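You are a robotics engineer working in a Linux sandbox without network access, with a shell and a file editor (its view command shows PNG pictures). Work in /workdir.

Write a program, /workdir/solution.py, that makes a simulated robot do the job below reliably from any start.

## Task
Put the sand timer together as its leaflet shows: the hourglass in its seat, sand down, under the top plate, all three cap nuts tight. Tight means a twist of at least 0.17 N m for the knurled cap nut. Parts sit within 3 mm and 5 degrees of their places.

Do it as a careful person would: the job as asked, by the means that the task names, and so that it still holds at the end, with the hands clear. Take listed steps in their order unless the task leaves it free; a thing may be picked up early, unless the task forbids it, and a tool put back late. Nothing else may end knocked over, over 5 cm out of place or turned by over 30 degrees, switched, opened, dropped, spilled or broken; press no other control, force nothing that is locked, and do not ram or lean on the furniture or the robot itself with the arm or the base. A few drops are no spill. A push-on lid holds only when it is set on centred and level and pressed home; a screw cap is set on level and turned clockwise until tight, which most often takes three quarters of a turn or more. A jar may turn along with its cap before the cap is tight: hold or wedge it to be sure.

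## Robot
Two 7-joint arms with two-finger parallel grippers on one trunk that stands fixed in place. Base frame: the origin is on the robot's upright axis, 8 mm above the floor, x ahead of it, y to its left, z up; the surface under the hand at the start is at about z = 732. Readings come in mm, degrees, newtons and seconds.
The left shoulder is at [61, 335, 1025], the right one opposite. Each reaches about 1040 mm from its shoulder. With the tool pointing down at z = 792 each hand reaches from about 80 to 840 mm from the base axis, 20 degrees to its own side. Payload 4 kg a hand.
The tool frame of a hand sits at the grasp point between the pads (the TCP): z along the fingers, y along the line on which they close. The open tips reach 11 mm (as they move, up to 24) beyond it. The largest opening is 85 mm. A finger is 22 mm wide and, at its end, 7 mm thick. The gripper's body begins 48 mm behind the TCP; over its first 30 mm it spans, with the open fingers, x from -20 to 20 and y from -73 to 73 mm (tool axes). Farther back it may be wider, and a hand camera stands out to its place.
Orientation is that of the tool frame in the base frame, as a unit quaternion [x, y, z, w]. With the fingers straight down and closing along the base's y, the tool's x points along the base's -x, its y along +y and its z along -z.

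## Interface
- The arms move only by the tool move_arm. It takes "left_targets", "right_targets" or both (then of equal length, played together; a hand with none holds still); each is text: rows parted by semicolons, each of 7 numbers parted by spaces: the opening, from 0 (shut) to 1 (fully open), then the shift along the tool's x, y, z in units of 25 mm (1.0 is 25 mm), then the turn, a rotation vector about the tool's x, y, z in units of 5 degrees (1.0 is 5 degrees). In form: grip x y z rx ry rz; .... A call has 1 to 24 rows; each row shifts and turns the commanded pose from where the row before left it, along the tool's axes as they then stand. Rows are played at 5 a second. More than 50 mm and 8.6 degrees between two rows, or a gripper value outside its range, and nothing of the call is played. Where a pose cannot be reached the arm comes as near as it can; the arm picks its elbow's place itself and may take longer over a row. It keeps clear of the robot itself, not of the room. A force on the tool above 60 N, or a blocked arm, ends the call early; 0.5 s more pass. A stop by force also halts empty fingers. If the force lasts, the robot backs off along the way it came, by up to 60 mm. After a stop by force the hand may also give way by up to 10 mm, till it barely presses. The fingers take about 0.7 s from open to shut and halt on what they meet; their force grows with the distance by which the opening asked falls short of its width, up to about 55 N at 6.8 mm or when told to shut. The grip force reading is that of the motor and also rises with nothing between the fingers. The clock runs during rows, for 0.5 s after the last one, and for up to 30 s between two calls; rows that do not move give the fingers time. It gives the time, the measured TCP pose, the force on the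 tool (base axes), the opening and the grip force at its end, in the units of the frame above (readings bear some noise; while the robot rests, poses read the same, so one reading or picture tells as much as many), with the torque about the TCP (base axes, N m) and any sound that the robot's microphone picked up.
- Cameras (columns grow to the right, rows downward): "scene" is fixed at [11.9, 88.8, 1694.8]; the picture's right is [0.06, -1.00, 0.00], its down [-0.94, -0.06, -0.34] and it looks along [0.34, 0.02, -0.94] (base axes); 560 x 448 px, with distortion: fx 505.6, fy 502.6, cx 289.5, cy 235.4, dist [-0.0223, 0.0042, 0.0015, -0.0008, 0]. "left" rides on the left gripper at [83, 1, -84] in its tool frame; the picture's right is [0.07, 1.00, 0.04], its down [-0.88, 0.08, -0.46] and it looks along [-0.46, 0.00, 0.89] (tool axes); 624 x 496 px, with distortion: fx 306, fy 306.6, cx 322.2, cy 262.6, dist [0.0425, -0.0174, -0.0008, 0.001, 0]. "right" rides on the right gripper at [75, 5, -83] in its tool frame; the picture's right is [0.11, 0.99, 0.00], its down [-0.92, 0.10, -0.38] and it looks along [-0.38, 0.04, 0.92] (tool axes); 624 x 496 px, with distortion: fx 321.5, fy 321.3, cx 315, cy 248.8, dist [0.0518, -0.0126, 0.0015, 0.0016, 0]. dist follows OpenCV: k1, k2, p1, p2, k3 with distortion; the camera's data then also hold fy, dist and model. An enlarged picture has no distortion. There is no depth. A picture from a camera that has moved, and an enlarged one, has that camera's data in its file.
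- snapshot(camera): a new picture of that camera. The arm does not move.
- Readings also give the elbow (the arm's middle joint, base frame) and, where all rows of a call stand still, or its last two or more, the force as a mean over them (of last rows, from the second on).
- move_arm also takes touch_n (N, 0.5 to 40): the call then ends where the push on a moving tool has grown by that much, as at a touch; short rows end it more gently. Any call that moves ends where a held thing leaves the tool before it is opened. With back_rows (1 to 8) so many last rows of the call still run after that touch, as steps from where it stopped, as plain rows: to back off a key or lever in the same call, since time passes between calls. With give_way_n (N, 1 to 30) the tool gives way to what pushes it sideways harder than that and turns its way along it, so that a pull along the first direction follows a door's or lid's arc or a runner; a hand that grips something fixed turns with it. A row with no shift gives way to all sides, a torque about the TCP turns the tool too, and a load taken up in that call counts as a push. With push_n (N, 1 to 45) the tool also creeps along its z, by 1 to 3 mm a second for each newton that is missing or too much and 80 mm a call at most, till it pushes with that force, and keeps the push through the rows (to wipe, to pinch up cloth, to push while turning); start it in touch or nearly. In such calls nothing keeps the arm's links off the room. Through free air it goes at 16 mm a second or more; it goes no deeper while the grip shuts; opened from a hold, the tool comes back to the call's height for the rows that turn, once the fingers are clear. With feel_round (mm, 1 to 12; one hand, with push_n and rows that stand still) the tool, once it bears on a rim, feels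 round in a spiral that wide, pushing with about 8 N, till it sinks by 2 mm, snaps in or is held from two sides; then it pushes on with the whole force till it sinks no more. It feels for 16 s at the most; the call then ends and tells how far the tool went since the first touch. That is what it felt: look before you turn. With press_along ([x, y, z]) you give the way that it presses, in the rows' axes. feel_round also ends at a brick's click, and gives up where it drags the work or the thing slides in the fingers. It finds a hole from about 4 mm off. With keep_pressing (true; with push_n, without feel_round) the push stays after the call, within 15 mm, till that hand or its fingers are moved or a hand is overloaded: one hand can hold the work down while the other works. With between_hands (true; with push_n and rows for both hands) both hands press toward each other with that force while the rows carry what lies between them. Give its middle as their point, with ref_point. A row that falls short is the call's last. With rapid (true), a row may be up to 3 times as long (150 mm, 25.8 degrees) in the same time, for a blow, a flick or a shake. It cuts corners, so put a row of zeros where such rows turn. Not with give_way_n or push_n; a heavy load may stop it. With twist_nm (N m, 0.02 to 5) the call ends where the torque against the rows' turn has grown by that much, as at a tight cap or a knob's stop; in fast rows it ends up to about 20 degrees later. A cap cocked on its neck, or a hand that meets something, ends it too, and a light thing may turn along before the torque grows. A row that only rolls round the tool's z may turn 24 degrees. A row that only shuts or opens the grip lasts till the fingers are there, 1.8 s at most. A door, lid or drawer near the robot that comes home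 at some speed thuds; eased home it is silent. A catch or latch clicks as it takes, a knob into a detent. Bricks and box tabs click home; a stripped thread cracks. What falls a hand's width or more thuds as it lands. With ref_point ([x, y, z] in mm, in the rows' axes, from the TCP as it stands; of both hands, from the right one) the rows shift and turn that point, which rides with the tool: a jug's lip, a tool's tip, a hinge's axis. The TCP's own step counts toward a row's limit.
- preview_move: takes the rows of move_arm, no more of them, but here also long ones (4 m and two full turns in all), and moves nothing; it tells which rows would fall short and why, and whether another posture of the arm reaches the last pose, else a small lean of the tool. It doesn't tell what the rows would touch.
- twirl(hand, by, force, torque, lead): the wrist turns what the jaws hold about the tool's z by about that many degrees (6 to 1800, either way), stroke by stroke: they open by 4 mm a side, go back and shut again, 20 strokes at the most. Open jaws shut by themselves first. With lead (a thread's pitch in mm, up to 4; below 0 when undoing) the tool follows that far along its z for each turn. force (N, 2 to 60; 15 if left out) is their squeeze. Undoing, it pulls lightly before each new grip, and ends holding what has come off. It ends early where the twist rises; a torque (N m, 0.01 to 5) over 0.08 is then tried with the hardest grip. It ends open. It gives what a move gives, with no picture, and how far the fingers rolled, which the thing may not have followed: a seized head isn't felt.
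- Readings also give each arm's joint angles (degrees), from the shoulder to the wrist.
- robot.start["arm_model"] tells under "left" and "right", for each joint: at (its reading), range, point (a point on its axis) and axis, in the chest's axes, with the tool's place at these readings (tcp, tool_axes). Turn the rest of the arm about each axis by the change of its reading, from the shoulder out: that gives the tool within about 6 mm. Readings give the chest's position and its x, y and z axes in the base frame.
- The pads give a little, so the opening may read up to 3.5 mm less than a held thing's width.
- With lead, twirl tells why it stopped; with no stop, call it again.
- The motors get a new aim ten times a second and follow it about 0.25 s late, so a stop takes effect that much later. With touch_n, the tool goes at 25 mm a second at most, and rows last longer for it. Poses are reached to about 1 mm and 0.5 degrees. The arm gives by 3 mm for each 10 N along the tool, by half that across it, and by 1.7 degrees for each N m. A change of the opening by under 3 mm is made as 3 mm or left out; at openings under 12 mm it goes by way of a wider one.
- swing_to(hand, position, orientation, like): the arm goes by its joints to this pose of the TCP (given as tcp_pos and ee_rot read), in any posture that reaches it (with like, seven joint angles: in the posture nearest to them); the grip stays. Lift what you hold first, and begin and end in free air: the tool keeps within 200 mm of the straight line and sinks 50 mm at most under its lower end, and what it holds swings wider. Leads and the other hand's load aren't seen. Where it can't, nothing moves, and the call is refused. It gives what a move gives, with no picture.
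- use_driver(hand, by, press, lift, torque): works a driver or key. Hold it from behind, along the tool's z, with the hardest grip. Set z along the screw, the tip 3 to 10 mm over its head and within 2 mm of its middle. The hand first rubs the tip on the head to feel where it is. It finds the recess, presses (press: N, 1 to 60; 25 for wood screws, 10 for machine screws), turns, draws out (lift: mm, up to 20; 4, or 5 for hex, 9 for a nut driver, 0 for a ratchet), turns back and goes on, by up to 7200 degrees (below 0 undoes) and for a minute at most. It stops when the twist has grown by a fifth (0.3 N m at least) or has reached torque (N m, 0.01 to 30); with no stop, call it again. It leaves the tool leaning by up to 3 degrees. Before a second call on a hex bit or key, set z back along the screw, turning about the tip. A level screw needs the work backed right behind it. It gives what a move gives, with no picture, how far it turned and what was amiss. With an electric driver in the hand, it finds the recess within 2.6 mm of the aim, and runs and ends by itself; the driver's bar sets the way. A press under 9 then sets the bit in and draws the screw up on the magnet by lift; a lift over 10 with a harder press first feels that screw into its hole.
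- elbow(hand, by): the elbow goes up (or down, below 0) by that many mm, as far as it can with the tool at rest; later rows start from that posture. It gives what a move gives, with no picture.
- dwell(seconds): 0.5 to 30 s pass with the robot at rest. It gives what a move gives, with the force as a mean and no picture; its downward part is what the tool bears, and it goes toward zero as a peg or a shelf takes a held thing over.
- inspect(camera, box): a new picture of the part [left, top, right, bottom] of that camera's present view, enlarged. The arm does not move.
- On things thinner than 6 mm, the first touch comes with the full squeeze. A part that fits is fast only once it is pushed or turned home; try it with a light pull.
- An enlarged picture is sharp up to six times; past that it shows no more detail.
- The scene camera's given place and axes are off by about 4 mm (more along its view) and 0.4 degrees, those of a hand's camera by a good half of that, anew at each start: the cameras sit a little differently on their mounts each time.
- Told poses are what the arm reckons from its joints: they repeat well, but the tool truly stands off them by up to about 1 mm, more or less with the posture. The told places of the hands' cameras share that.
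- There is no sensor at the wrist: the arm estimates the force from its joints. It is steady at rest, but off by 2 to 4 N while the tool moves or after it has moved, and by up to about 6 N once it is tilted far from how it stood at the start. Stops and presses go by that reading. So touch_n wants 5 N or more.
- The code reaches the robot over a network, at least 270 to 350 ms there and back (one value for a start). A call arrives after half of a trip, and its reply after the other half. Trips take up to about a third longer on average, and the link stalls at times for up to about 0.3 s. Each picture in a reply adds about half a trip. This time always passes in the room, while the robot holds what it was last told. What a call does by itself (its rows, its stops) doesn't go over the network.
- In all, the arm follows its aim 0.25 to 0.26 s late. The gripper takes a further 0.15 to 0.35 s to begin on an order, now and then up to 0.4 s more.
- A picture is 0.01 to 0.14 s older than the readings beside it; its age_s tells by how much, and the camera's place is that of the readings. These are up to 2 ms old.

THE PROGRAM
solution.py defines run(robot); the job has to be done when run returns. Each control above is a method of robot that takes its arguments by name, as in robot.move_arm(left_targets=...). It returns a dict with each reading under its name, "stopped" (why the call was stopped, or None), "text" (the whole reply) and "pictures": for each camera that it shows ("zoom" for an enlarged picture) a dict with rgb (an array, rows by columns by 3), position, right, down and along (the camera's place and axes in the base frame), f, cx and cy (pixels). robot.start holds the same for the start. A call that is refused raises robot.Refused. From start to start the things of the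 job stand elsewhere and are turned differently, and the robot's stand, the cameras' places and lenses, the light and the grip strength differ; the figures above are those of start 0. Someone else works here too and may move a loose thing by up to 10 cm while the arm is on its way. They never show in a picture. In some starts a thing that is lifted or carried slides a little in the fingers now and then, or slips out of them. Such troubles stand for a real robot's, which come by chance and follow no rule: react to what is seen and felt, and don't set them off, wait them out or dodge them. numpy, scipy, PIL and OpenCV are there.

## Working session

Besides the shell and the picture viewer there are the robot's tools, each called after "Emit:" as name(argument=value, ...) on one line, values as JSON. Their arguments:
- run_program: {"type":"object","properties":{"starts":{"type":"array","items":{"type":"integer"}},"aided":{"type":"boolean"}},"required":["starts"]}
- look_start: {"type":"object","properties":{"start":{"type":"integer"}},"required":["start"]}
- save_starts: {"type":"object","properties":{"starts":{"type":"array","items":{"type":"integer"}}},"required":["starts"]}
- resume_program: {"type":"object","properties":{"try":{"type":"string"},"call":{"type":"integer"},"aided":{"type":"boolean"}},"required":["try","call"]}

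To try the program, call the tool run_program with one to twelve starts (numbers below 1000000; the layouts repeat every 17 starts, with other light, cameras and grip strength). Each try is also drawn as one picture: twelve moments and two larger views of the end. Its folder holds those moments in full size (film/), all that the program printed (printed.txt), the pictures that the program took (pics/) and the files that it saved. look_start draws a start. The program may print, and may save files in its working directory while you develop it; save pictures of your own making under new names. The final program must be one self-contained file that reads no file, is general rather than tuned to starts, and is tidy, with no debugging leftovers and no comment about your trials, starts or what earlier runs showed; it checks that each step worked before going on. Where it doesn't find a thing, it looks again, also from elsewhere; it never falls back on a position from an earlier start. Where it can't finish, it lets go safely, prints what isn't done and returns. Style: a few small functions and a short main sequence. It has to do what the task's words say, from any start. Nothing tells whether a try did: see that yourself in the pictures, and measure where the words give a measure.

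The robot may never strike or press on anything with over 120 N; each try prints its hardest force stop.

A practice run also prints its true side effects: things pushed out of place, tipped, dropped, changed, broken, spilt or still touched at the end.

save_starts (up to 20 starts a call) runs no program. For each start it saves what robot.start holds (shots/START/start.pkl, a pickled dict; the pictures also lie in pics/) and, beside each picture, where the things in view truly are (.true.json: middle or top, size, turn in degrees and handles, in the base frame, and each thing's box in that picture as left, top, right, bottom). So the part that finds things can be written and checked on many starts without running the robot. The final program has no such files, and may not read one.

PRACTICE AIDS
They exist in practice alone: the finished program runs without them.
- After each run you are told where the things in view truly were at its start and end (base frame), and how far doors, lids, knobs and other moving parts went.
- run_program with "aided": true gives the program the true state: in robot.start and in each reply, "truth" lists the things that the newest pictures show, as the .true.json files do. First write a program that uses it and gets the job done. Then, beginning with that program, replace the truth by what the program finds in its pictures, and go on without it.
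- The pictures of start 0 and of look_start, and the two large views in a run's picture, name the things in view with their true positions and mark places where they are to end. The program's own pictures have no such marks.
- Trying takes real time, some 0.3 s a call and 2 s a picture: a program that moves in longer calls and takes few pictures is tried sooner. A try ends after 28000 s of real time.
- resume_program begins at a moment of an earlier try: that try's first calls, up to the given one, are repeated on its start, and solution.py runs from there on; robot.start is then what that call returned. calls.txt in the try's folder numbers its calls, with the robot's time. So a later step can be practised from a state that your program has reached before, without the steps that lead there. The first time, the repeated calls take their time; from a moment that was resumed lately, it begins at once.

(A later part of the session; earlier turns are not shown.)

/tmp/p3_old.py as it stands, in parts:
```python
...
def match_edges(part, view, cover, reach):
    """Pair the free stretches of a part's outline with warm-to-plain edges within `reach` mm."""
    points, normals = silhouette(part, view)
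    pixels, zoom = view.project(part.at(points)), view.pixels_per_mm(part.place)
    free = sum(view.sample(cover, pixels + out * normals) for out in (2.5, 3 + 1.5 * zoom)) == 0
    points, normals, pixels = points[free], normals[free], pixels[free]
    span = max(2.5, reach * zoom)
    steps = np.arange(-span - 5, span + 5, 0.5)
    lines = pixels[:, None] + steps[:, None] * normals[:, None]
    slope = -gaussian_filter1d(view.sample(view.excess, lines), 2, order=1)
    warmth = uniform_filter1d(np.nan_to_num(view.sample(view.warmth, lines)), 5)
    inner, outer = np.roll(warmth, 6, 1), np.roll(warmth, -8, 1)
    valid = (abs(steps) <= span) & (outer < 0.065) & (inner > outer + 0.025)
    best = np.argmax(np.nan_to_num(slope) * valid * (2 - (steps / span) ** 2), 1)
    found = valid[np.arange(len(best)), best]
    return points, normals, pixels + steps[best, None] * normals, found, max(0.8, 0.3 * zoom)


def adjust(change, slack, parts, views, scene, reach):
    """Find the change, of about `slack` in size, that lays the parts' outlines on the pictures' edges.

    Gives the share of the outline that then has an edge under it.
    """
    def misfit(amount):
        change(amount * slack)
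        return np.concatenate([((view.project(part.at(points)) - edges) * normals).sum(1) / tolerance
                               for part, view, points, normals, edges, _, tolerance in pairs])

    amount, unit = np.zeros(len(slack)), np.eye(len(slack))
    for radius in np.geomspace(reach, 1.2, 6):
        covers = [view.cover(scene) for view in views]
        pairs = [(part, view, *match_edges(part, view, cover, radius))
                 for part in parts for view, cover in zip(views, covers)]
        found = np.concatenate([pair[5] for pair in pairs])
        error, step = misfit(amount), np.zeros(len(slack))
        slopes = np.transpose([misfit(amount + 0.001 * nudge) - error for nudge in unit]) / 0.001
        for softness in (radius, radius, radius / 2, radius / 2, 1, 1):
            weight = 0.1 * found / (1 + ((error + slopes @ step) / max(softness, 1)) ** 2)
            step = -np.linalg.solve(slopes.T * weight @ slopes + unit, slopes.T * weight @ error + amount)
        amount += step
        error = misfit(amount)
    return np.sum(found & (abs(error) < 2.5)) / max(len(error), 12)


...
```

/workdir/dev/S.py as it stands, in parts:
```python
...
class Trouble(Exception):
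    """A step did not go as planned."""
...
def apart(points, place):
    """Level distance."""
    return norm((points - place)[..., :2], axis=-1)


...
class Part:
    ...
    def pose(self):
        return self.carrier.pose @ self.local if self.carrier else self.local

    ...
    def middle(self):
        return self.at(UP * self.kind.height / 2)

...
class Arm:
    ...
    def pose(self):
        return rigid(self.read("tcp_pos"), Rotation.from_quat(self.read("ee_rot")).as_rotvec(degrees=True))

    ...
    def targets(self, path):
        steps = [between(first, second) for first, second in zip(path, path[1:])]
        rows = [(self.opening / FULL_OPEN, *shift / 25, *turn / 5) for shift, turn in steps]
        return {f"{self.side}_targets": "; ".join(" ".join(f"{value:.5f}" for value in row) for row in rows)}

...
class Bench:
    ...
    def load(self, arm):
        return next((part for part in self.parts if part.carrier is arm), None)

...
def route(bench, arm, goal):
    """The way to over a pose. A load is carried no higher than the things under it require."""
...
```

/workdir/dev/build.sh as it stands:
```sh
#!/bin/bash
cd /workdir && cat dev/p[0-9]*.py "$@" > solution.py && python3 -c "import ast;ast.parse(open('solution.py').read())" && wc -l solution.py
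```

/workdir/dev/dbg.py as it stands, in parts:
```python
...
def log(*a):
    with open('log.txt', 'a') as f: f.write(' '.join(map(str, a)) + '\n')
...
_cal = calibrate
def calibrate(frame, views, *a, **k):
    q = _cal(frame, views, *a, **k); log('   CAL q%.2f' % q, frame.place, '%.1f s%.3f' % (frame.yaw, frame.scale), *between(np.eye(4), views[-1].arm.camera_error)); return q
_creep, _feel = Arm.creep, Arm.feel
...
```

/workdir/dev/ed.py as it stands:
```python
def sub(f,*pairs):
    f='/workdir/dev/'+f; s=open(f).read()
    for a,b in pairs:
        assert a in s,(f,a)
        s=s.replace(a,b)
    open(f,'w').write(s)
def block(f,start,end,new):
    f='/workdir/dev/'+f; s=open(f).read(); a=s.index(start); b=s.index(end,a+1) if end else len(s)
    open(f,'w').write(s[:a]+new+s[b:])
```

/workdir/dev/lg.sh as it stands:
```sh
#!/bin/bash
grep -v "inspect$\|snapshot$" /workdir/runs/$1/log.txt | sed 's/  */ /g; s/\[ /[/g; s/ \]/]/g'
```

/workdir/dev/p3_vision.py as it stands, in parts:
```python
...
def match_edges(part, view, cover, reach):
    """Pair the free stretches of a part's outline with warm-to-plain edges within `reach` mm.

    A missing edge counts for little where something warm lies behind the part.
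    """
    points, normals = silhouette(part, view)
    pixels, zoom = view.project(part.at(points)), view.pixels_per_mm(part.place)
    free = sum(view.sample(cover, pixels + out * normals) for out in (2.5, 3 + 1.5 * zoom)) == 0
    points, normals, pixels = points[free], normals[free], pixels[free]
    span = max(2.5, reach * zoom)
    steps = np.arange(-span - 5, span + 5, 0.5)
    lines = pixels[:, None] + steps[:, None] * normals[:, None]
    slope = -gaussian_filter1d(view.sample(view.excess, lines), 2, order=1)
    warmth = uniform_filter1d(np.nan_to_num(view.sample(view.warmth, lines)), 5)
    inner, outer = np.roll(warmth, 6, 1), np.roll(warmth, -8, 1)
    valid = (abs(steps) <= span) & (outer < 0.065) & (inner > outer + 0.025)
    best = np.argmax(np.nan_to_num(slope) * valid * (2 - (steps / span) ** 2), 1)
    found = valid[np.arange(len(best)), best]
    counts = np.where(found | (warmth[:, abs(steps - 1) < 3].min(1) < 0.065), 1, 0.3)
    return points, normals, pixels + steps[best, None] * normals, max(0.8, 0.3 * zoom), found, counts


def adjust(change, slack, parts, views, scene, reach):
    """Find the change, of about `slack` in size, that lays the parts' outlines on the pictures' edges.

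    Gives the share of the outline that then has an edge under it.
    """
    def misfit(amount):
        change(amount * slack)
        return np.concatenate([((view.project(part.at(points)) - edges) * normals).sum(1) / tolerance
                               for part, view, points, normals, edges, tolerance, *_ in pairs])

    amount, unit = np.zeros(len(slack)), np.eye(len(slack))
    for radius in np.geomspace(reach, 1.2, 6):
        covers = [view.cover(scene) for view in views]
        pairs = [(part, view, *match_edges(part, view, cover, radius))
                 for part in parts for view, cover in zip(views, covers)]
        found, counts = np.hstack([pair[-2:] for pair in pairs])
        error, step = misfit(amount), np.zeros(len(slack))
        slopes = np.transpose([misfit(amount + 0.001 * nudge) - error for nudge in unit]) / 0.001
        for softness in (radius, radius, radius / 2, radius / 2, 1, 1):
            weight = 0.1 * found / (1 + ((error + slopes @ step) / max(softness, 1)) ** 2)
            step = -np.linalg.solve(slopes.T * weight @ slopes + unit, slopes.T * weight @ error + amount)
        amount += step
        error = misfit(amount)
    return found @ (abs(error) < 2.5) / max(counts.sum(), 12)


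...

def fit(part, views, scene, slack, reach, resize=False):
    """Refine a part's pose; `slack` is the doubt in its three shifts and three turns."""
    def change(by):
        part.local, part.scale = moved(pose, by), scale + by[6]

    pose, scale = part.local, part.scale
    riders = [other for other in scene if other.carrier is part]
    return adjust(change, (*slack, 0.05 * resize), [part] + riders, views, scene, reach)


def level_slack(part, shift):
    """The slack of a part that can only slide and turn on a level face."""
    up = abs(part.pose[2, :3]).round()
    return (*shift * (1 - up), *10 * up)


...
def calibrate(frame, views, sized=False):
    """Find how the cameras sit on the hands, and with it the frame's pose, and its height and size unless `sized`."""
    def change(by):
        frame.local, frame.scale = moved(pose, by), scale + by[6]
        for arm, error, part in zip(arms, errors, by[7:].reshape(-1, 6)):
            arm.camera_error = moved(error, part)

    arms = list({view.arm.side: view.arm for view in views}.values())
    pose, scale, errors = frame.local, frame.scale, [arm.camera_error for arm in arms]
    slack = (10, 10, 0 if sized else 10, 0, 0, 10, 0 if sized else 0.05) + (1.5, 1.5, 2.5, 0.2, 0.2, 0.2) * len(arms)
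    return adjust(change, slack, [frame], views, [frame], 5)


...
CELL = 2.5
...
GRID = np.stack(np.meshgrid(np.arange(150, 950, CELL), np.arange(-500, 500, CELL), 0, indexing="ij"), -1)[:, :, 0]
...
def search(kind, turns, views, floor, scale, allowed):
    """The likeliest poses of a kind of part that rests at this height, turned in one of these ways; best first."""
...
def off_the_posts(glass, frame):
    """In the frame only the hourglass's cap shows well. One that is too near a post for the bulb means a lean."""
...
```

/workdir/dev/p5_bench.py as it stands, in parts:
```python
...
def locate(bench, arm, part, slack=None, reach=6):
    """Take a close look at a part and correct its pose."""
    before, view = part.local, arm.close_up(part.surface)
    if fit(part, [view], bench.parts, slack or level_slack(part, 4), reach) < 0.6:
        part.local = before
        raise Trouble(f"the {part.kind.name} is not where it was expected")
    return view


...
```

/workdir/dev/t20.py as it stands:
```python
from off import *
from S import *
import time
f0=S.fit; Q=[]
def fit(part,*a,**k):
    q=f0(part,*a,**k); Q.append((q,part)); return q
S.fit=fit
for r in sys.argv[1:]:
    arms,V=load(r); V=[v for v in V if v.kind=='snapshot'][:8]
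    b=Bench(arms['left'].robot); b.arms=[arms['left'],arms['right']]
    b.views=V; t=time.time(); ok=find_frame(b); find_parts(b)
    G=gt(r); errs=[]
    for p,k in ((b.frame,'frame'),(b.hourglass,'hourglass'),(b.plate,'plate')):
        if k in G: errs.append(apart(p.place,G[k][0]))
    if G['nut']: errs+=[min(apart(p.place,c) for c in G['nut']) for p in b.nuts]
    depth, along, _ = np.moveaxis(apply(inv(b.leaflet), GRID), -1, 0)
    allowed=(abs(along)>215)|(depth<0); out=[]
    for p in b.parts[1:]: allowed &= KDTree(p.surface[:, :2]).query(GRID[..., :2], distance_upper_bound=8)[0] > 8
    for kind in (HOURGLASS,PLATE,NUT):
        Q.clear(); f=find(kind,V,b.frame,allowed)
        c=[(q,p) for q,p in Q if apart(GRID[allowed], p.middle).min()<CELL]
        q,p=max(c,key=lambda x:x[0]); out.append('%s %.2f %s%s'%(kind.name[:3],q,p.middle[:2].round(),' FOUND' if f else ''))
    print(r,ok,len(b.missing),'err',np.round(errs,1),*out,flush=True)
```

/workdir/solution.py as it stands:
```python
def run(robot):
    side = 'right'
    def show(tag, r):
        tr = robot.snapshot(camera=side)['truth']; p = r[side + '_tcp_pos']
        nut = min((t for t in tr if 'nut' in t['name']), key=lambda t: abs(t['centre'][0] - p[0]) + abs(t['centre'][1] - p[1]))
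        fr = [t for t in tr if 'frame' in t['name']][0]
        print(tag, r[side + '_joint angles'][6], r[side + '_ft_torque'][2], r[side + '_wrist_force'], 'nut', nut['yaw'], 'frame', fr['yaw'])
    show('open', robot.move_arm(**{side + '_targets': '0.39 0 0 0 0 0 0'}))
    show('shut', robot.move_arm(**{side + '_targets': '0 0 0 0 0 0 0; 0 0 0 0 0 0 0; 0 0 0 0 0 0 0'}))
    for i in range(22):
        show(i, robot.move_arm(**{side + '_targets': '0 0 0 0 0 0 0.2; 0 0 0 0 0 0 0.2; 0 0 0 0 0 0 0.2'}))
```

```bash
cd /workdir/dev && cp /tmp/p3_old.py p3_vision.py && python3 - <<'E'
from ed import *
sub('p3_vision.py',
('''    """Pair the free stretches of a part's outline with warm-to-plain edges within `reach` mm."""''',
 '''    """Pair the free stretches of a part's outline with warm-to-plain edges within `reach` mm.

    Also tells where an edge was found, and where none could be because all is warm there.
    """'''),
('''    return points, normals, pixels + steps[best, None] * normals, found, max(0.8, 0.3 * zoom)''',
 '''    hidden = ~found & (warmth[:, abs(steps - 1) < 3].min(1) > 0.065)
    return points, normals, pixels + steps[best, None] * normals, max(0.8, 0.3 * zoom), found, hidden'''),
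('''for part, view, points, normals, edges, _, tolerance in pairs])''','''for part, view, points, normals, edges, tolerance, *_ in pairs])'''),
('''        found = np.concatenate([pair[5] for pair in pairs])''','''        found, hidden = np.hstack([pair[-2:] for pair in pairs])'''),
('''    Gives the share of the outline that then has an edge under it.''','''    Tells for each point of the outline whether it then has an edge under it, and whether it is hidden.'''),
('''    return np.sum(found & (abs(error) < 2.5)) / max(len(error), 12)''','''    return found & (abs(error) < 2.5), hidden'''),
('''resize=False):
    """Refine a part's pose; `slack` is the doubt in its three shifts and three turns."""''','''resize=False, excuse=0.0):
    """Refine a part's pose; `slack` is the doubt in its three shifts and three turns.

    Gives the share of its outline that lies on edges; `excuse` is the share of hidden points left out of the count.
    """'''),
('''    return adjust(change, (*slack, 0.05 * resize), [part] + riders, views, scene, reach)''',
'''    on_edge, hidden = adjust(change, (*slack, 0.05 * resize), [part] + riders, views, scene, reach)
    return on_edge.sum() / max(len(on_edge) - excuse * hidden.sum(), 12)'''),
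('''    return adjust(change, slack, [frame], views, [frame], 5)''','''    adjust(change, slack, [frame], views, [frame], 5)'''))
sub('p5_bench.py',('reach) < 0.6:','reach, excuse=0.7) < 0.6:'))
sub('dbg.py',("q = _cal(frame, views, *a, **k); log('   CAL q%.2f' % q,","q = _cal(frame, views, *a, **k); log('   CAL',"))
E
(python3 t20.py 020_start{36,37,38,39,40,41} 017_start{34,35} > /tmp/o1 2>&1 &); python3 t20.py 020_start{42,43,44,45,46,50} 019_start{1,3} > /tmp/o2 2>&1; sleep 20; cat /tmp/o1 /tmp/o2 | sed 's/top [^F]*FOUND//'
```

```text
020_start36 True 0 err [0.3 0.4 0.4 0.7 0.6 0.5] hou 0.59 [601.  28.]  cap 0.72 [ 475. -393.]
020_start37 True 0 err [2.9 1.9 2.7 2.9 2.4 1.9] hou 0.67 [ 404. -176.]  cap 0.74 [ 430. -324.]
020_start38 True 0 err [0.3 0.9 0.4 1.1 1.2 0.7] hou 0.60 [ 371. -335.]  cap 0.78 [ 548. -477.]
020_start39 True 0 err [0.5 1.2 0.7 0.7 0.8 0.5] hou 0.51 [ 516. -400.]  cap 0.73 [ 422. -501.]
020_start40 True 0 err [] hou 0.65 [494.  96.]  cap 0.74 [ 582. -302.]
020_start41 True 0 err [1.4 1.7 0.4 2.5 1.6 2. ] hou 0.75 [ 366. -238.]  cap 0.77 [ 501. -361.]
017_start34 True 0 err [1.4 1.7 2.6 1.2 1.5 1.9] hou 0.67 [ 404. -160.]  cap 0.75 [ 507. -237.]
017_start35 True 0 err [0.1 0.8 0.6 0.5 0.7 0.6] hou 0.85 [582. -66.]  cap 0.69 [ 619. -433.]
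020_start42 True 0 err [1.4 1.9 1.6 1.1 2.2 1.9] hou 0.59 [333. -33.]  cap 0.84 [ 525. -332.]
020_start43 True 0 err [2.  1.6 1.4 2.  1.4 1.1] hou 0.73 [ 397. -110.]  cap 0.68 [ 479. -410.]
020_start44 True 0 err [1.4 1.1 0.8 1.1 1.3 1.7] hou 0.76 [485. -52.]  cap 0.75 [ 443. -366.]
020_start45 True 0 err [2.9 1.9 2.8 2.8 3.6 3.5] hou 0.64 [382. 265.]  cap 0.78 [ 492. -257.]
020_start46 True 0 err [2.3 2.2 0.9 2.4 3.2 1.9] hou 0.72 [508.  13.]  cap 0.78 [ 558. -389.]
020_start50 True 0 err [1.1 1.1 0.8 1.7 1.1 1.3] hou 0.66 [ 375. -230.]  cap 0.75 [ 404. -445.]
019_start1 True 0 err [0.7 0.7 0.9 1.4 0.7 1.1] hou 0.61 [636. -31.]  cap 0.69 [ 620. -435.]
019_start3 True 0 err [1.1 0.5 1.  0.8 0.7 1.5] hou 0.70 [ 404. -174.]  cap 0.74 [ 442. -320.]
```

```bash
cd /workdir/dev && python3 - <<'E'
from ed import *
block('p3_vision.py','    for turns, floor, zone, freedom in ways:','\n\ndef free_room','''    best, found = 0.85, None
    for turns, floor, zone, freedom in ways:
        for trial in search(kind, turns, views, floor, frame.scale, allowed & zone):
            score = fit(trial, views, [frame, trial], np.add(level_slack(trial, 5), freedom), 6)
            if score > best and apart(GRID[allowed & zone], trial.middle).min(initial=np.inf) < CELL:
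                best, found = score, off_the_posts(trial, frame) if zone is inside else trial
            if best > 0.93:
                return found
    return found
''')
E
cat flip.py; dev=1; ./lg.sh 017_start35 | grep -n "PRINT\|left the tool" | head -20 | cut -c1-200
```

```text
# ==== experiment: make the program believe that a part is upside down, so that it tips it; then let it recover
def tip(bench, part):
    part.local = resting(part.kind, part.scale, (*part.middle[:2], bench.table), part.pose @ rigid(turn=(180, 0, 0))).pose
    for _ in range(3):
        was = part.upright
        arm, pose = plan_grasp(bench, part); pick(bench, arm, part, pose); set_down(bench, arm)
        if part.upright != was: break
    part.local = resting(part.kind, part.scale, (*part.middle[:2], bench.table), part.pose @ rigid(turn=(180, 0, 0))).pose
def tip_glass(bench, part):
    arm = bench.worker
    pick(bench, arm, part, grasp_pose(bench, part, part.kind.grasps[0], arm.outward(part.place) - arm.sign * 70, -30)); set_down(bench, arm)
_locate = locate
def _run(robot):
    global locate
    bench = Bench(robot); survey(bench); measure(bench)
    for part, count in ((bench.plate, 2), (bench.hourglass, 1), (bench.nuts[0], 2)):
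        try:
            for _ in range(count):
                examine(bench, part)
                if part.kind is HOURGLASS: fetch(bench, part); set_down(bench, bench.worker)
                if part.kind is NUT: locate = lambda *a, **k: None
                (tip_glass if part.kind is HOURGLASS else tip)(bench, part); locate = _locate
                keep = part.local; log('TIPPED', part.kind.name, part.middle, part.pose[:3, 2])
                try:
                    survey(bench)
                except Trouble as e: print('SURVEY', e)
                if part.kind is NUT: part = min(bench.nuts, key=lambda n: apart(n.place, keep[:3, 3]))
                log('SURVEYED', part.kind.name, part.middle, part.pose[:3, 2])
                if apart(part.place, keep[:3, 3]) > 25: part.local = keep
            fetch(bench, part); set_down(bench, bench.worker); survey(bench)
        except (Trouble, robot.Refused) as e:
            locate = _locate; print('TROUBLE', e); attempt(bench, withdraw); attempt(bench, survey)
251:193 put_nut>carry>travel r t552 [453.5, 3.1, 977.4] h28.9 l0.3 F [1.0, -0.3, 0.4] w 0.0 57.8 q7 -17.0 ez 1384.0 heard: thud stopped in row 12 (right hand): the held thing left the tool; the comman
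252:PRINT Trouble: the right arm did not arrive: stopped in row 12 (right hand): the held thing left the tool; the commanded pose is now the measured one.
460:PRINT Trouble: the cap nut does not go into its place.
462:354 make_safe>set_down>creep r t986 [489.0, -221.5, 926.3] h38.6 l-0.1 F [1.3, 1.1, 0.2] w 0.0 57.8 q7 20.9 ez 1404.9 heard: thud stopped in row 11 (right hand): the held thing left the tool; the 
463:PRINT Trouble: the right arm did not arrive: stopped in row 11 (right hand): the held thing left the tool; the commanded pose is now the measured one.
574:PRINT Trouble: the cap nut does not go into its place.
617:PRINT Trouble: the cap nut is not where it was expected.
630:PRINT Not done: put nut 3 on, tighten nut 3.
```

```bash
cd /workdir/dev && cat > drop.py <<'E'

# ==== experiment: let each kind of part fall once or twice somewhere on its way, to exercise the recovery
_travel, LEFT = travel, {'hourglass': 1, 'top plate': 1, 'cap nut': 3}
def travel(bench, arm, goal):
    part = bench.load(arm); caller = traceback.extract_stack()[-2].name
    if part and LEFT[part.kind.name] and caller.startswith('put_'):
        LEFT[part.kind.name] -= 1
        rng = np.random.default_rng(int(abs(arm.pose[0, 3]) * 1000))
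        path = arm.path(route(bench, arm, goal), 14); k = rng.integers(1, len(path))
        if part.kind is HOURGLASS: k = min(k, len(path) // 2)
        for first in range(0, k, ROWS): arm.reading = arm.robot.move_arm(**arm.targets(path[first:min(first + ROWS, k) + 1]))
        arm.opening = arm.width + 6; tail = (path[k:k + 4] + [path[-1]] * 4)[:4]
        arm.reading = arm.robot.move_arm(**arm.targets(tail)); arm.aim = arm.pose; arm.opening = 0
        arm.reading = arm.robot.move_arm(**arm.targets([arm.aim] * 5))
        raise Trouble(f'TEST DROP of the {part.kind.name} at {k}/{len(path)} {arm.pose[:3, 3].round()}')
    _travel(bench, arm, goal)
_find_parts = find_parts
def find_parts(bench):
    _find_parts(bench)
    log('   FOUND', *[(p.kind.name[:3], p.middle.round().tolist(), p.pose[:3, 2].round(2).tolist()) if p not in bench.missing else 'MISSING' for p in bench.parts if p not in bench.finished])
    T = {}
    for n, kw, r in bench.robot.rec[-24:]:
        if n == 'snapshot':
            for t in r.get('truth', []):
                if t['name'] in ('hourglass', 'three-armed top plate', 'knurled cap nut', 'sand timer frame'): T[tuple(t['centre'])] = (t['name'][-5:], t['centre'], t.get('tilt'))
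    log('   TRUTH', *T.values())
E
cd .. && dev/build.sh dev/dbg.py dev/drop.py
```

```text
1236 solution.py
```

Emit:
run_program(starts=[2,5,7,10], aided=true)

```text
start 2: the program ran to its end; ended at 2959 s after 1337 calls; force stops 0; side effects: st nut2 on the floor; picture: runs/025_start2/film.png
truly, at the start (base frame, mm): sand timer frame middle [527.0, -165.0, 807.0], turned 115.0 degrees; hourglass middle [607.0, -18.0, 793.0], turned -67.0 degrees; three-armed top plate middle [514.0, 129.0, 736.0], turned -84.0 degrees; knurled cap nut middle [357.0, -28.0, 738.0], turned 38.0 degrees; knurled cap nut middle [429.0, -11.0, 738.0], turned 24.0 degrees; knurled cap nut middle [417.0, -89.0, 738.0], turned -139.0 degrees; demo reel box middle [405.0, 274.0, 738.0], turned -51.0 degrees; business card box middle [610.0, 321.0, 738.0], turned -59.0 degrees; yellow video plug middle [470.0, -392.0, 736.0], turned -108.0 degrees; red mailer right lid wing middle [535.0, 443.0, 732.0], turned to 0.0 degrees (shut 90.0, open 0.0); yellow video plug middle [441.0, -424.0, 736.0], turned -82.0 degrees; leaflet middle [778.0, -117.0, 863.0], turned -101.0 degrees; yellow video lead middle [341.0, -396.0, 733.0]; red mailer right back ear middle [465.0, 503.0, 732.0], turned to 0.0 degrees (shut 90.0, open 0.0); red mailer tuck flap middle [676.0, 458.0, 732.0], turned to -0.0 degrees (shut 90.0, open 0.0); white sound plug middle [436.0, -501.0, 735.0], turned -107.0 degrees
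truly, at the end (base frame, mm): sand timer frame middle [527.0, -161.0, 807.0], turned 116.0 degrees; hourglass middle [527.0, -161.0, 805.0], turned 131.0 degrees; three-armed top plate middle [520.0, -164.0, 870.0], turned 116.0 degrees; knurled cap nut middle [530.0, -123.0, 884.0], turned 166.0 degrees; knurled cap nut middle [492.0, -178.0, 884.0], turned 53.0 degrees; red mailer right wall top middle [371.0, 538.0, 732.0], turned to 0.0 degrees (shut 90.0, open 0.0); white sound plug middle [436.0, -501.0, 735.0], turned -107.0 degrees; red mailer right inner wall middle [345.0, 514.0, 732.0], turned to 0.0 degrees (shut 90.0, open 0.0); white sound lead middle [361.0, -565.0, 733.0]; red mailer right outer wall middle [397.0, 562.0, 732.0], turned to -0.0 degrees (shut 90.0, open 0.0); red mailer right back ear middle [465.0, 503.0, 732.0], turned to 0.0 degrees (shut 90.0, open 0.0); yellow video plug middle [441.0, -424.0, 736.0], turned -82.0 degrees; red mailer right front ear middle [342.0, 634.0, 732.0], turned to -0.0 degrees (shut 90.0, open 0.0); yellow video lead middle [341.0, -396.0, 733.0]; yellow video plug middle [470.0, -392.0, 736.0], turned -108.0 degrees; white sound plug middle [516.0, -612.0, 735.0], turned -99.0 degrees
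truly, parts that move: red mailer right lid wing turns from 90 (shut) to 0 (open) degrees: 0 at the start, 0 to 0 on the way, 0 at the end; red mailer right back ear turns from 90 (shut) to 0 (open) degrees: 0 at the start, 0 to 0 on the way, 0 at the end; red mailer tuck flap turns from 90 (shut) to 0 (open) degrees: -0 at the start, -0 to -0 on the way, -0 at the end; red mailer right inner wall turns from 90 (shut) to 0 (open) degrees: 0 at the start, 0 to 0 on the way, 0 at the end; red mailer right wall top turns from 90 (shut) to 0 (open) degrees: 0 at the start, 0 to 0 on the way, 0 at the end; red mailer right outer wall turns from 90 (shut) to 0 (open) degrees: -0 at the start, -0 to -0 on the way, -0 at the end; red mailer back wall turns from 90 (shut) to 0 (open) degrees: -0 at the start, -0 to -0 on the way, -0 at the end; red mailer lid turns from 90 (shut) to 0 (open) degrees: -0 at the start, -0 to -0 on the way, -0 at the end
Trouble: TEST DROP of the hourglass at 8/22 [ 581. -102.  918.].
Trouble: the right arm did not arrive: stopped in row 5 (right hand): the held thing left the tool; the commanded pose is now the measured one.
Trouble: TEST DROP of the top plate at 10/34 [471. -25. 843.].
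Trouble: the right arm did not arrive: stopped in row 5 (right hand): the held thing left the tool; the commanded pose is now the measured one.
Trouble: TEST DROP of the cap nut at 3/21 [446. -29. 856.].
Trouble: TEST DROP of the cap nut at 2/19 [423. -95. 868.].
Trouble: TEST DROP of the cap nut at 15/19 [ 494. -179.  946.].
Trouble: the cap nut is not where it was expected.
Trouble: the right arm did not arrive: stopped in row 16 (right hand): the held thing left the tool; the commanded pose is now the measured one.
Trouble: the cap nut was not found.
Trouble: the cap nut was not found.
Trouble: the cap nut was not found.
Trouble: the cap nut was not found.
Trouble: the cap nut was not found.
Trouble: the cap nut was not found.
Trouble: the cap nut was not found.
Trouble: the cap nut was not found.
Trouble: the cap nut was not found.
Trouble: the cap nut was not found.
Trouble: the cap nut was not found.
Trouble: the cap nut was not found.
Not done: fit and tighten nut 3.

start 5: the program ran to its end; ended at 942 s after 493 calls; force stops 0; side effects: none; picture: runs/025_start5/film.png
truly, at the start (base frame, mm): sand timer frame middle [442.0, -185.0, 826.0], turned 82.0 degrees; hourglass middle [541.0, -360.0, 812.0], turned 41.0 degrees; three-armed top plate middle [449.0, -30.0, 754.0], turned -29.0 degrees; knurled cap nut middle [291.0, -196.0, 756.0], turned -106.0 degrees; knurled cap nut middle [334.0, -176.0, 756.0], turned 86.0 degrees; knurled cap nut middle [415.0, -323.0, 756.0], turned 12.0 degrees; business card box middle [458.0, 142.0, 778.0], turned -52.0 degrees; yellow video plug middle [416.0, -497.0, 754.0], turned -134.0 degrees; demo reel box middle [399.0, 245.0, 756.0], turned 55.0 degrees; yellow video lead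 middle [338.0, -505.0, 751.0]; yellow video plug middle [467.0, -595.0, 754.0], turned -116.0 degrees; leaflet middle [690.0, -178.0, 881.0], turned -94.0 degrees; red mailer right inner wall middle [434.0, 331.0, 750.0], turned to 0.0 degrees (shut 90.0, open 0.0); white sound plug middle [414.0, -690.0, 753.0], turned -110.0 degrees; red mailer right wall top middle [435.0, 366.0, 750.0], turned to 0.0 degrees (shut 90.0, open 0.0); white sound plug middle [393.0, -723.0, 753.0], turned -102.0 degrees
truly, at the end (base frame, mm): sand timer frame middle [442.0, -186.0, 826.0], turned 83.0 degrees; hourglass middle [442.0, -186.0, 824.0], turned 149.0 degrees; three-armed top plate middle [447.0, -180.0, 890.0], turned -37.0 degrees; knurled cap nut middle [371.0, 0.0, 756.0], turned -77.0 degrees; knurled cap nut middle [334.0, -176.0, 756.0], turned 86.0 degrees; knurled cap nut middle [398.0, -289.0, 759.0], turned 27.0 degrees; business card box middle [458.0, 142.0, 778.0], turned -52.0 degrees; demo reel box middle [399.0, 245.0, 756.0], turned 55.0 degrees; red mailer front wall middle [349.0, 537.0, 750.0], turned to 0.0 degrees (shut 90.0, open 0.0); red mailer middle [440.0, 534.0, 750.0], turned -92.0 degrees; red mailer right front ear middle [347.0, 413.0, 750.0], turned to -0.0 degrees (shut 90.0, open 0.0); red mailer right outer wall middle [436.0, 401.0, 750.0], turned to -0.0 degrees (shut 90.0, open 0.0); red mailer left front ear middle [354.0, 660.0, 750.0], turned to -0.0 degrees (shut 90.0, open 0.0); red mailer back wall middle [531.0, 531.0, 750.0], turned to -0.0 degrees (shut 90.0, open 0.0); red mailer left outer wall middle [444.0, 667.0, 750.0], turned to -0.0 degrees (shut 90.0, open 0.0); red mailer right wall top middle [435.0, 366.0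, 750.0], turned to 0.0 degrees (shut 90.0, open 0.0)
truly, parts that move: red mailer right inner wall turns from 90 (shut) to 0 (open) degrees: 0 at the start, 0 to 0 on the way, 0 at the end; red mailer right wall top turns from 90 (shut) to 0 (open) degrees: 0 at the start, 0 to 0 on the way, 0 at the end; red mailer right front ear turns from 90 (shut) to 0 (open) degrees: -0 at the start, -0 to -0 on the way, -0 at the end; red mailer right outer wall turns from 90 (shut) to 0 (open) degrees: -0 at the start, -0 to -0 on the way, -0 at the end; red mailer right lid wing turns from 90 (shut) to 0 (open) degrees: 0 at the start, 0 to 0 on the way, 0 at the end; red mailer right back ear turns from 90 (shut) to 0 (open) degrees: 0 at the start, 0 to 0 on the way, 0 at the end; red mailer front wall turns from 90 (shut) to 0 (open) degrees: 0 at the start, 0 to 0 on the way, 0 at the end; red mailer back wall turns from 90 (shut) to 0 (open) degrees: -0 at the start, -0 to -0 on the way, -0 at the end
Trouble: TEST DROP of the hourglass at 4/23 [ 501. -294.  936.].
Trouble: the right arm did not arrive: stopped in row 6 (right hand): the held thing left the tool; the commanded pose is now the measured one.
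Trouble: the right arm did not arrive: stopped in row 1 (right hand): the held thing left the tool; the commanded pose is now the measured one.
Trouble: TEST DROP of the top plate at 4/22 [396. -61. 873.].
Trouble: TEST DROP of the cap nut at 1/19 [ 418. -315.  852.].
Trouble: TEST DROP of the cap nut at 4/20 [ 330. -102.  883.].
Trouble: TEST DROP of the cap nut at 5/18 [ 343. -117.  914.].
Trouble: the right arm did not arrive: out of reach.
Trouble: the right arm did not arrive: out of reach.
Trouble: the right arm did not arrive: out of reach.
Trouble: the right arm did not arrive: out of reach.
Trouble: the right arm did not arrive: out of reach.
Trouble: the right arm did not arrive: out of reach.
Trouble: the right arm did not arrive: out of reach.
Trouble: the right arm did not arrive: out of reach.
Trouble: the right arm did not arrive: out of reach.
Trouble: the right arm did not arrive: out of reach.
Trouble: the right arm did not arrive: out of reach.
Trouble: the right arm did not arrive: out of reach.
Trouble: the right arm did not arrive: out of reach.
Trouble: the right arm did not arrive: out of reach.
Trouble: the right arm did not arrive: out of reach.
Trouble: the right arm did not arrive: out of reach.
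Trouble: the right arm did not arrive: out of reach.
Trouble: the right arm did not arrive: out of reach.
Trouble: the right arm did not arrive: out of reach.
Trouble: the right arm did not arrive: out of reach.
Trouble: the right arm did not arrive: out of reach.
Not done: fit and tighten nut 1, fit and tighten nut 2, fit and tighten nut 3.

start 7: the program ran to its end; ended at 1667 s after 616 calls; force stops 0; side effects: none; picture: runs/025_start7/film.png
truly, at the start (base frame, mm): sand timer frame middle [515.0, -144.0, 829.0], turned 101.0 degrees; hourglass middle [315.0, -240.0, 813.0], turned 178.0 degrees; three-armed top plate middle [399.0, 62.0, 749.0], turned -156.0 degrees; knurled cap nut middle [330.0, -183.0, 751.0], turned -176.0 degrees; knurled cap nut middle [360.0, 168.0, 751.0], turned 45.0 degrees; knurled cap nut middle [428.0, -238.0, 751.0], turned 23.0 degrees; business card box middle [544.0, 290.0, 750.0], turned 58.0 degrees; yellow video plug middle [496.0, -362.0, 748.0], turned -61.0 degrees; demo reel box middle [392.0, 283.0, 750.0], turned -36.0 degrees; leaflet middle [761.0, 33.0, 875.0], turned -99.0 degrees; yellow video lead middle [383.0, -449.0, 745.0]; yellow video plug middle [499.0, -497.0, 748.0], turned -77.0 degrees; red mailer right lid wing middle [475.0, 453.0, 743.0], turned to 0.0 degrees (shut 90.0, open 0.0); white sound plug middle [499.0, -581.0, 747.0], turned -117.0 degrees; red mailer tuck flap middle [608.0, 502.0, 743.0], turned to -0.0 degrees (shut 90.0, open 0.0); red mailer right back ear middle [393.0, 494.0, 743.0], turned to 0.0 degrees (shut 90.0, open 0.0)
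truly, at the end (base frame, mm): sand timer frame middle [515.0, -144.0, 829.0], turned 100.0 degrees; hourglass middle [515.0, -144.0, 827.0], turned -100.0 degrees; three-armed top plate middle [520.0, -151.0, 901.0], turned -140.0 degrees; knurled cap nut middle [472.0, -151.0, 917.0], turned 161.0 degrees; knurled cap nut middle [530.0, -103.0, 917.0], turned 90.0 degrees; knurled cap nut middle [543.0, -177.0, 917.0], turned 67.0 degrees; red mailer right back ear middle [393.0, 494.0, 743.0], turned to 0.0 degrees (shut 90.0, open 0.0); yellow video lead middle [383.0, -449.0, 745.0]; red mailer right outer wall middle [313.0, 535.0, 743.0], turned to -0.0 degrees (shut 90.0, open 0.0); white sound lead middle [416.0, -598.0, 745.0]; red mailer right wall top middle [293.0, 505.0, 743.0], turned to 0.0 degrees (shut 90.0, open 0.0); red mailer back wall middle [461.0, 597.0, 743.0], turned to -0.0 degrees (shut 90.0, open 0.0); yellow video plug middle [499.0, -497.0, 748.0], turned -77.0 degrees; red mailer right inner wall middle [275.0, 476.0, 743.0], turned to 0.0 degrees (shut 90.0, open 0.0); red mailer right lid wing middle [475.0, 453.0, 743.0], turned to 0.0 degrees (shut 90.0, open 0.0); white sound plug middle [499.0, -581.0, 747.0], turned -117.0 degrees
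truly, parts that move: red mailer right lid wing turns from 90 (shut) to 0 (open) degrees: 0 at the start, 0 to 0 on the way, 0 at the end; red mailer tuck flap turns from 90 (shut) to 0 (open) degrees: -0 at the start, -0 to -0 on the way, -0 at the end; red mailer right back ear turns from 90 (shut) to 0 (open) degrees: 0 at the start, 0 to 0 on the way, 0 at the end; red mailer right inner wall turns from 90 (shut) to 0 (open) degrees: 0 at the start, 0 to 0 on the way, 0 at the end; red mailer right outer wall turns from 90 (shut) to 0 (open) degrees: -0 at the start, -0 to -0 on the way, -0 at the end; red mailer right wall top turns from 90 (shut) to 0 (open) degrees: 0 at the start, 0 to 0 on the way, 0 at the end; red mailer back wall turns from 90 (shut) to 0 (open) degrees: -0 at the start, -0 to -0 on the way, -0 at the end; red mailer right front ear turns from 90 (shut) to 0 (open) degrees: -0 at the start, -0 to -0 on the way, -0 at the end
Trouble: TEST DROP of the hourglass at 6/22 [ 430. -104.  951.].
Trouble: TEST DROP of the top plate at 9/32 [384. -44. 822.].
Trouble: the top plate is not where it was expected.
Trouble: TEST DROP of the cap nut at 4/22 [ 365. -174.  866.].
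Trouble: TEST DROP of the cap nut at 2/22 [ 350. -178.  868.].
Trouble: TEST DROP of the cap nut at 8/21 [ 399. -172.  919.].
The sand timer is assembled.

start 10: the program ran to its end; ended at 901 s after 459 calls; force stops 0; side effects: none; picture: runs/025_start10/film.png
truly, at the start (base frame, mm): sand timer frame middle [510.0, 90.0, 820.0], turned -90.0 degrees; hourglass middle [441.0, -32.0, 805.0], turned 76.0 degrees; three-armed top plate middle [337.0, -121.0, 747.0], turned 91.0 degrees; knurled cap nut middle [458.0, 282.0, 749.0], turned 7.0 degrees; knurled cap nut middle [372.0, 135.0, 749.0], turned -32.0 degrees; knurled cap nut middle [541.0, -79.0, 749.0], turned -95.0 degrees; business card box middle [533.0, 380.0, 748.0], turned -63.0 degrees; demo reel box middle [401.0, 405.0, 748.0], turned -153.0 degrees; yellow video plug middle [438.0, -366.0, 746.0], turned -101.0 degrees; leaflet middle [733.0, -35.0, 873.0], turned -95.0 degrees; red mailer right lid wing middle [497.0, 515.0, 742.0], turned to 0.0 degrees (shut 90.0, open 0.0); yellow video lead middle [349.0, -402.0, 743.0]; yellow video plug middle [490.0, -417.0, 746.0], turned -90.0 degrees
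truly, at the end (base frame, mm): sand timer frame middle [510.0, 89.0, 820.0], turned -90.0 degrees; hourglass middle [510.0, 89.0, 818.0], turned 52.0 degrees; three-armed top plate middle [518.0, 90.0, 884.0], turned -90.0 degrees; knurled cap nut middle [458.0, 282.0, 749.0], turned 7.0 degrees; knurled cap nut middle [434.0, 161.0, 749.0], turned -44.0 degrees; knurled cap nut middle [390.0, -159.0, 749.0], turned -83.0 degrees; yellow video lead middle [349.0, -402.0, 743.0]; yellow video plug middle [438.0, -366.0, 746.0], turned -101.0 degrees; white sound plug middle [405.0, -572.0, 746.0], turned -108.0 degrees; white sound plug middle [422.0, -468.0, 746.0], turned -70.0 degrees; white sound lead middle [296.0, -514.0, 743.0]; yellow video plug middle [490.0, -417.0, 746.0], turned -90.0 degrees
truly, parts that move: red mailer right lid wing turns from 90 (shut) to 0 (open) degrees: 0 at the start, 0 to 0 on the way, 0 at the end; red mailer right back ear turns from 90 (shut) to 0 (open) degrees: 0 at the start, 0 to 0 on the way, 0 at the end; red mailer tuck flap turns from 90 (shut) to 0 (open) degrees: -0 at the start, -0 to -0 on the way, -0 at the end; red mailer back wall turns from 90 (shut) to 0 (open) degrees: -0 at the start, -0 to -0 on the way, -0 at the end; red mailer lid turns from 90 (shut) to 0 (open) degrees: -0 at the start, -0 to -0 on the way, -0 at the end; red mailer right inner wall turns from 90 (shut) to 0 (open) degrees: 0 at the start, 0 to 0 on the way, 0 at the end; red mailer right wall top turns from 90 (shut) to 0 (open) degrees: 0 at the start, 0 to 0 on the way, 0 at the end; red mailer right outer wall turns from 90 (shut) to 0 (open) degrees: -0 at the start, -0 to -0 on the way, -0 at the end
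Trouble: TEST DROP of the hourglass at 9/26 [436.  49. 933.].
Trouble: TEST DROP of the top plate at 23/36 [409.  70. 955.].
Trouble: TEST DROP of the cap nut at 17/20 [491. 122. 954.].
Trouble: TEST DROP of the cap nut at 14/21 [503.  20. 956.].
Trouble: the cap nut could not be taken upright.
Trouble: the left arm did not arrive: out of reach.
Trouble: the left arm did not arrive: out of reach.
Trouble: the left arm did not arrive: out of reach.
Trouble: the left arm did not arrive: out of reach.
Trouble: the left arm did not arrive: out of reach.
Trouble: the left arm did not arrive: out of reach.
Trouble: the left arm did not arrive: out of reach.
Trouble: the left arm did not arrive: out of reach.
Trouble: the left arm did not arrive: out of reach.
Trouble: the left arm did not arrive: out of reach.
Trouble: the left arm did not arrive: out of reach.
Trouble: the left arm did not arrive: out of reach.
Trouble: the left arm did not arrive: out of reach.
Trouble: the left arm did not arrive: out of reach.
Trouble: the left arm did not arrive: out of reach.
Trouble: the left arm did not arrive: out of reach.
Trouble: the left arm did not arrive: out of reach.
Trouble: the left arm did not arrive: out of reach.
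Trouble: the left arm did not arrive: out of reach.
Trouble: the left arm did not arrive: out of reach.
Trouble: the left arm did not arrive: out of reach.
Not done: fit and tighten nut 1, fit and tighten nut 2, fit and tighten nut 3.
```

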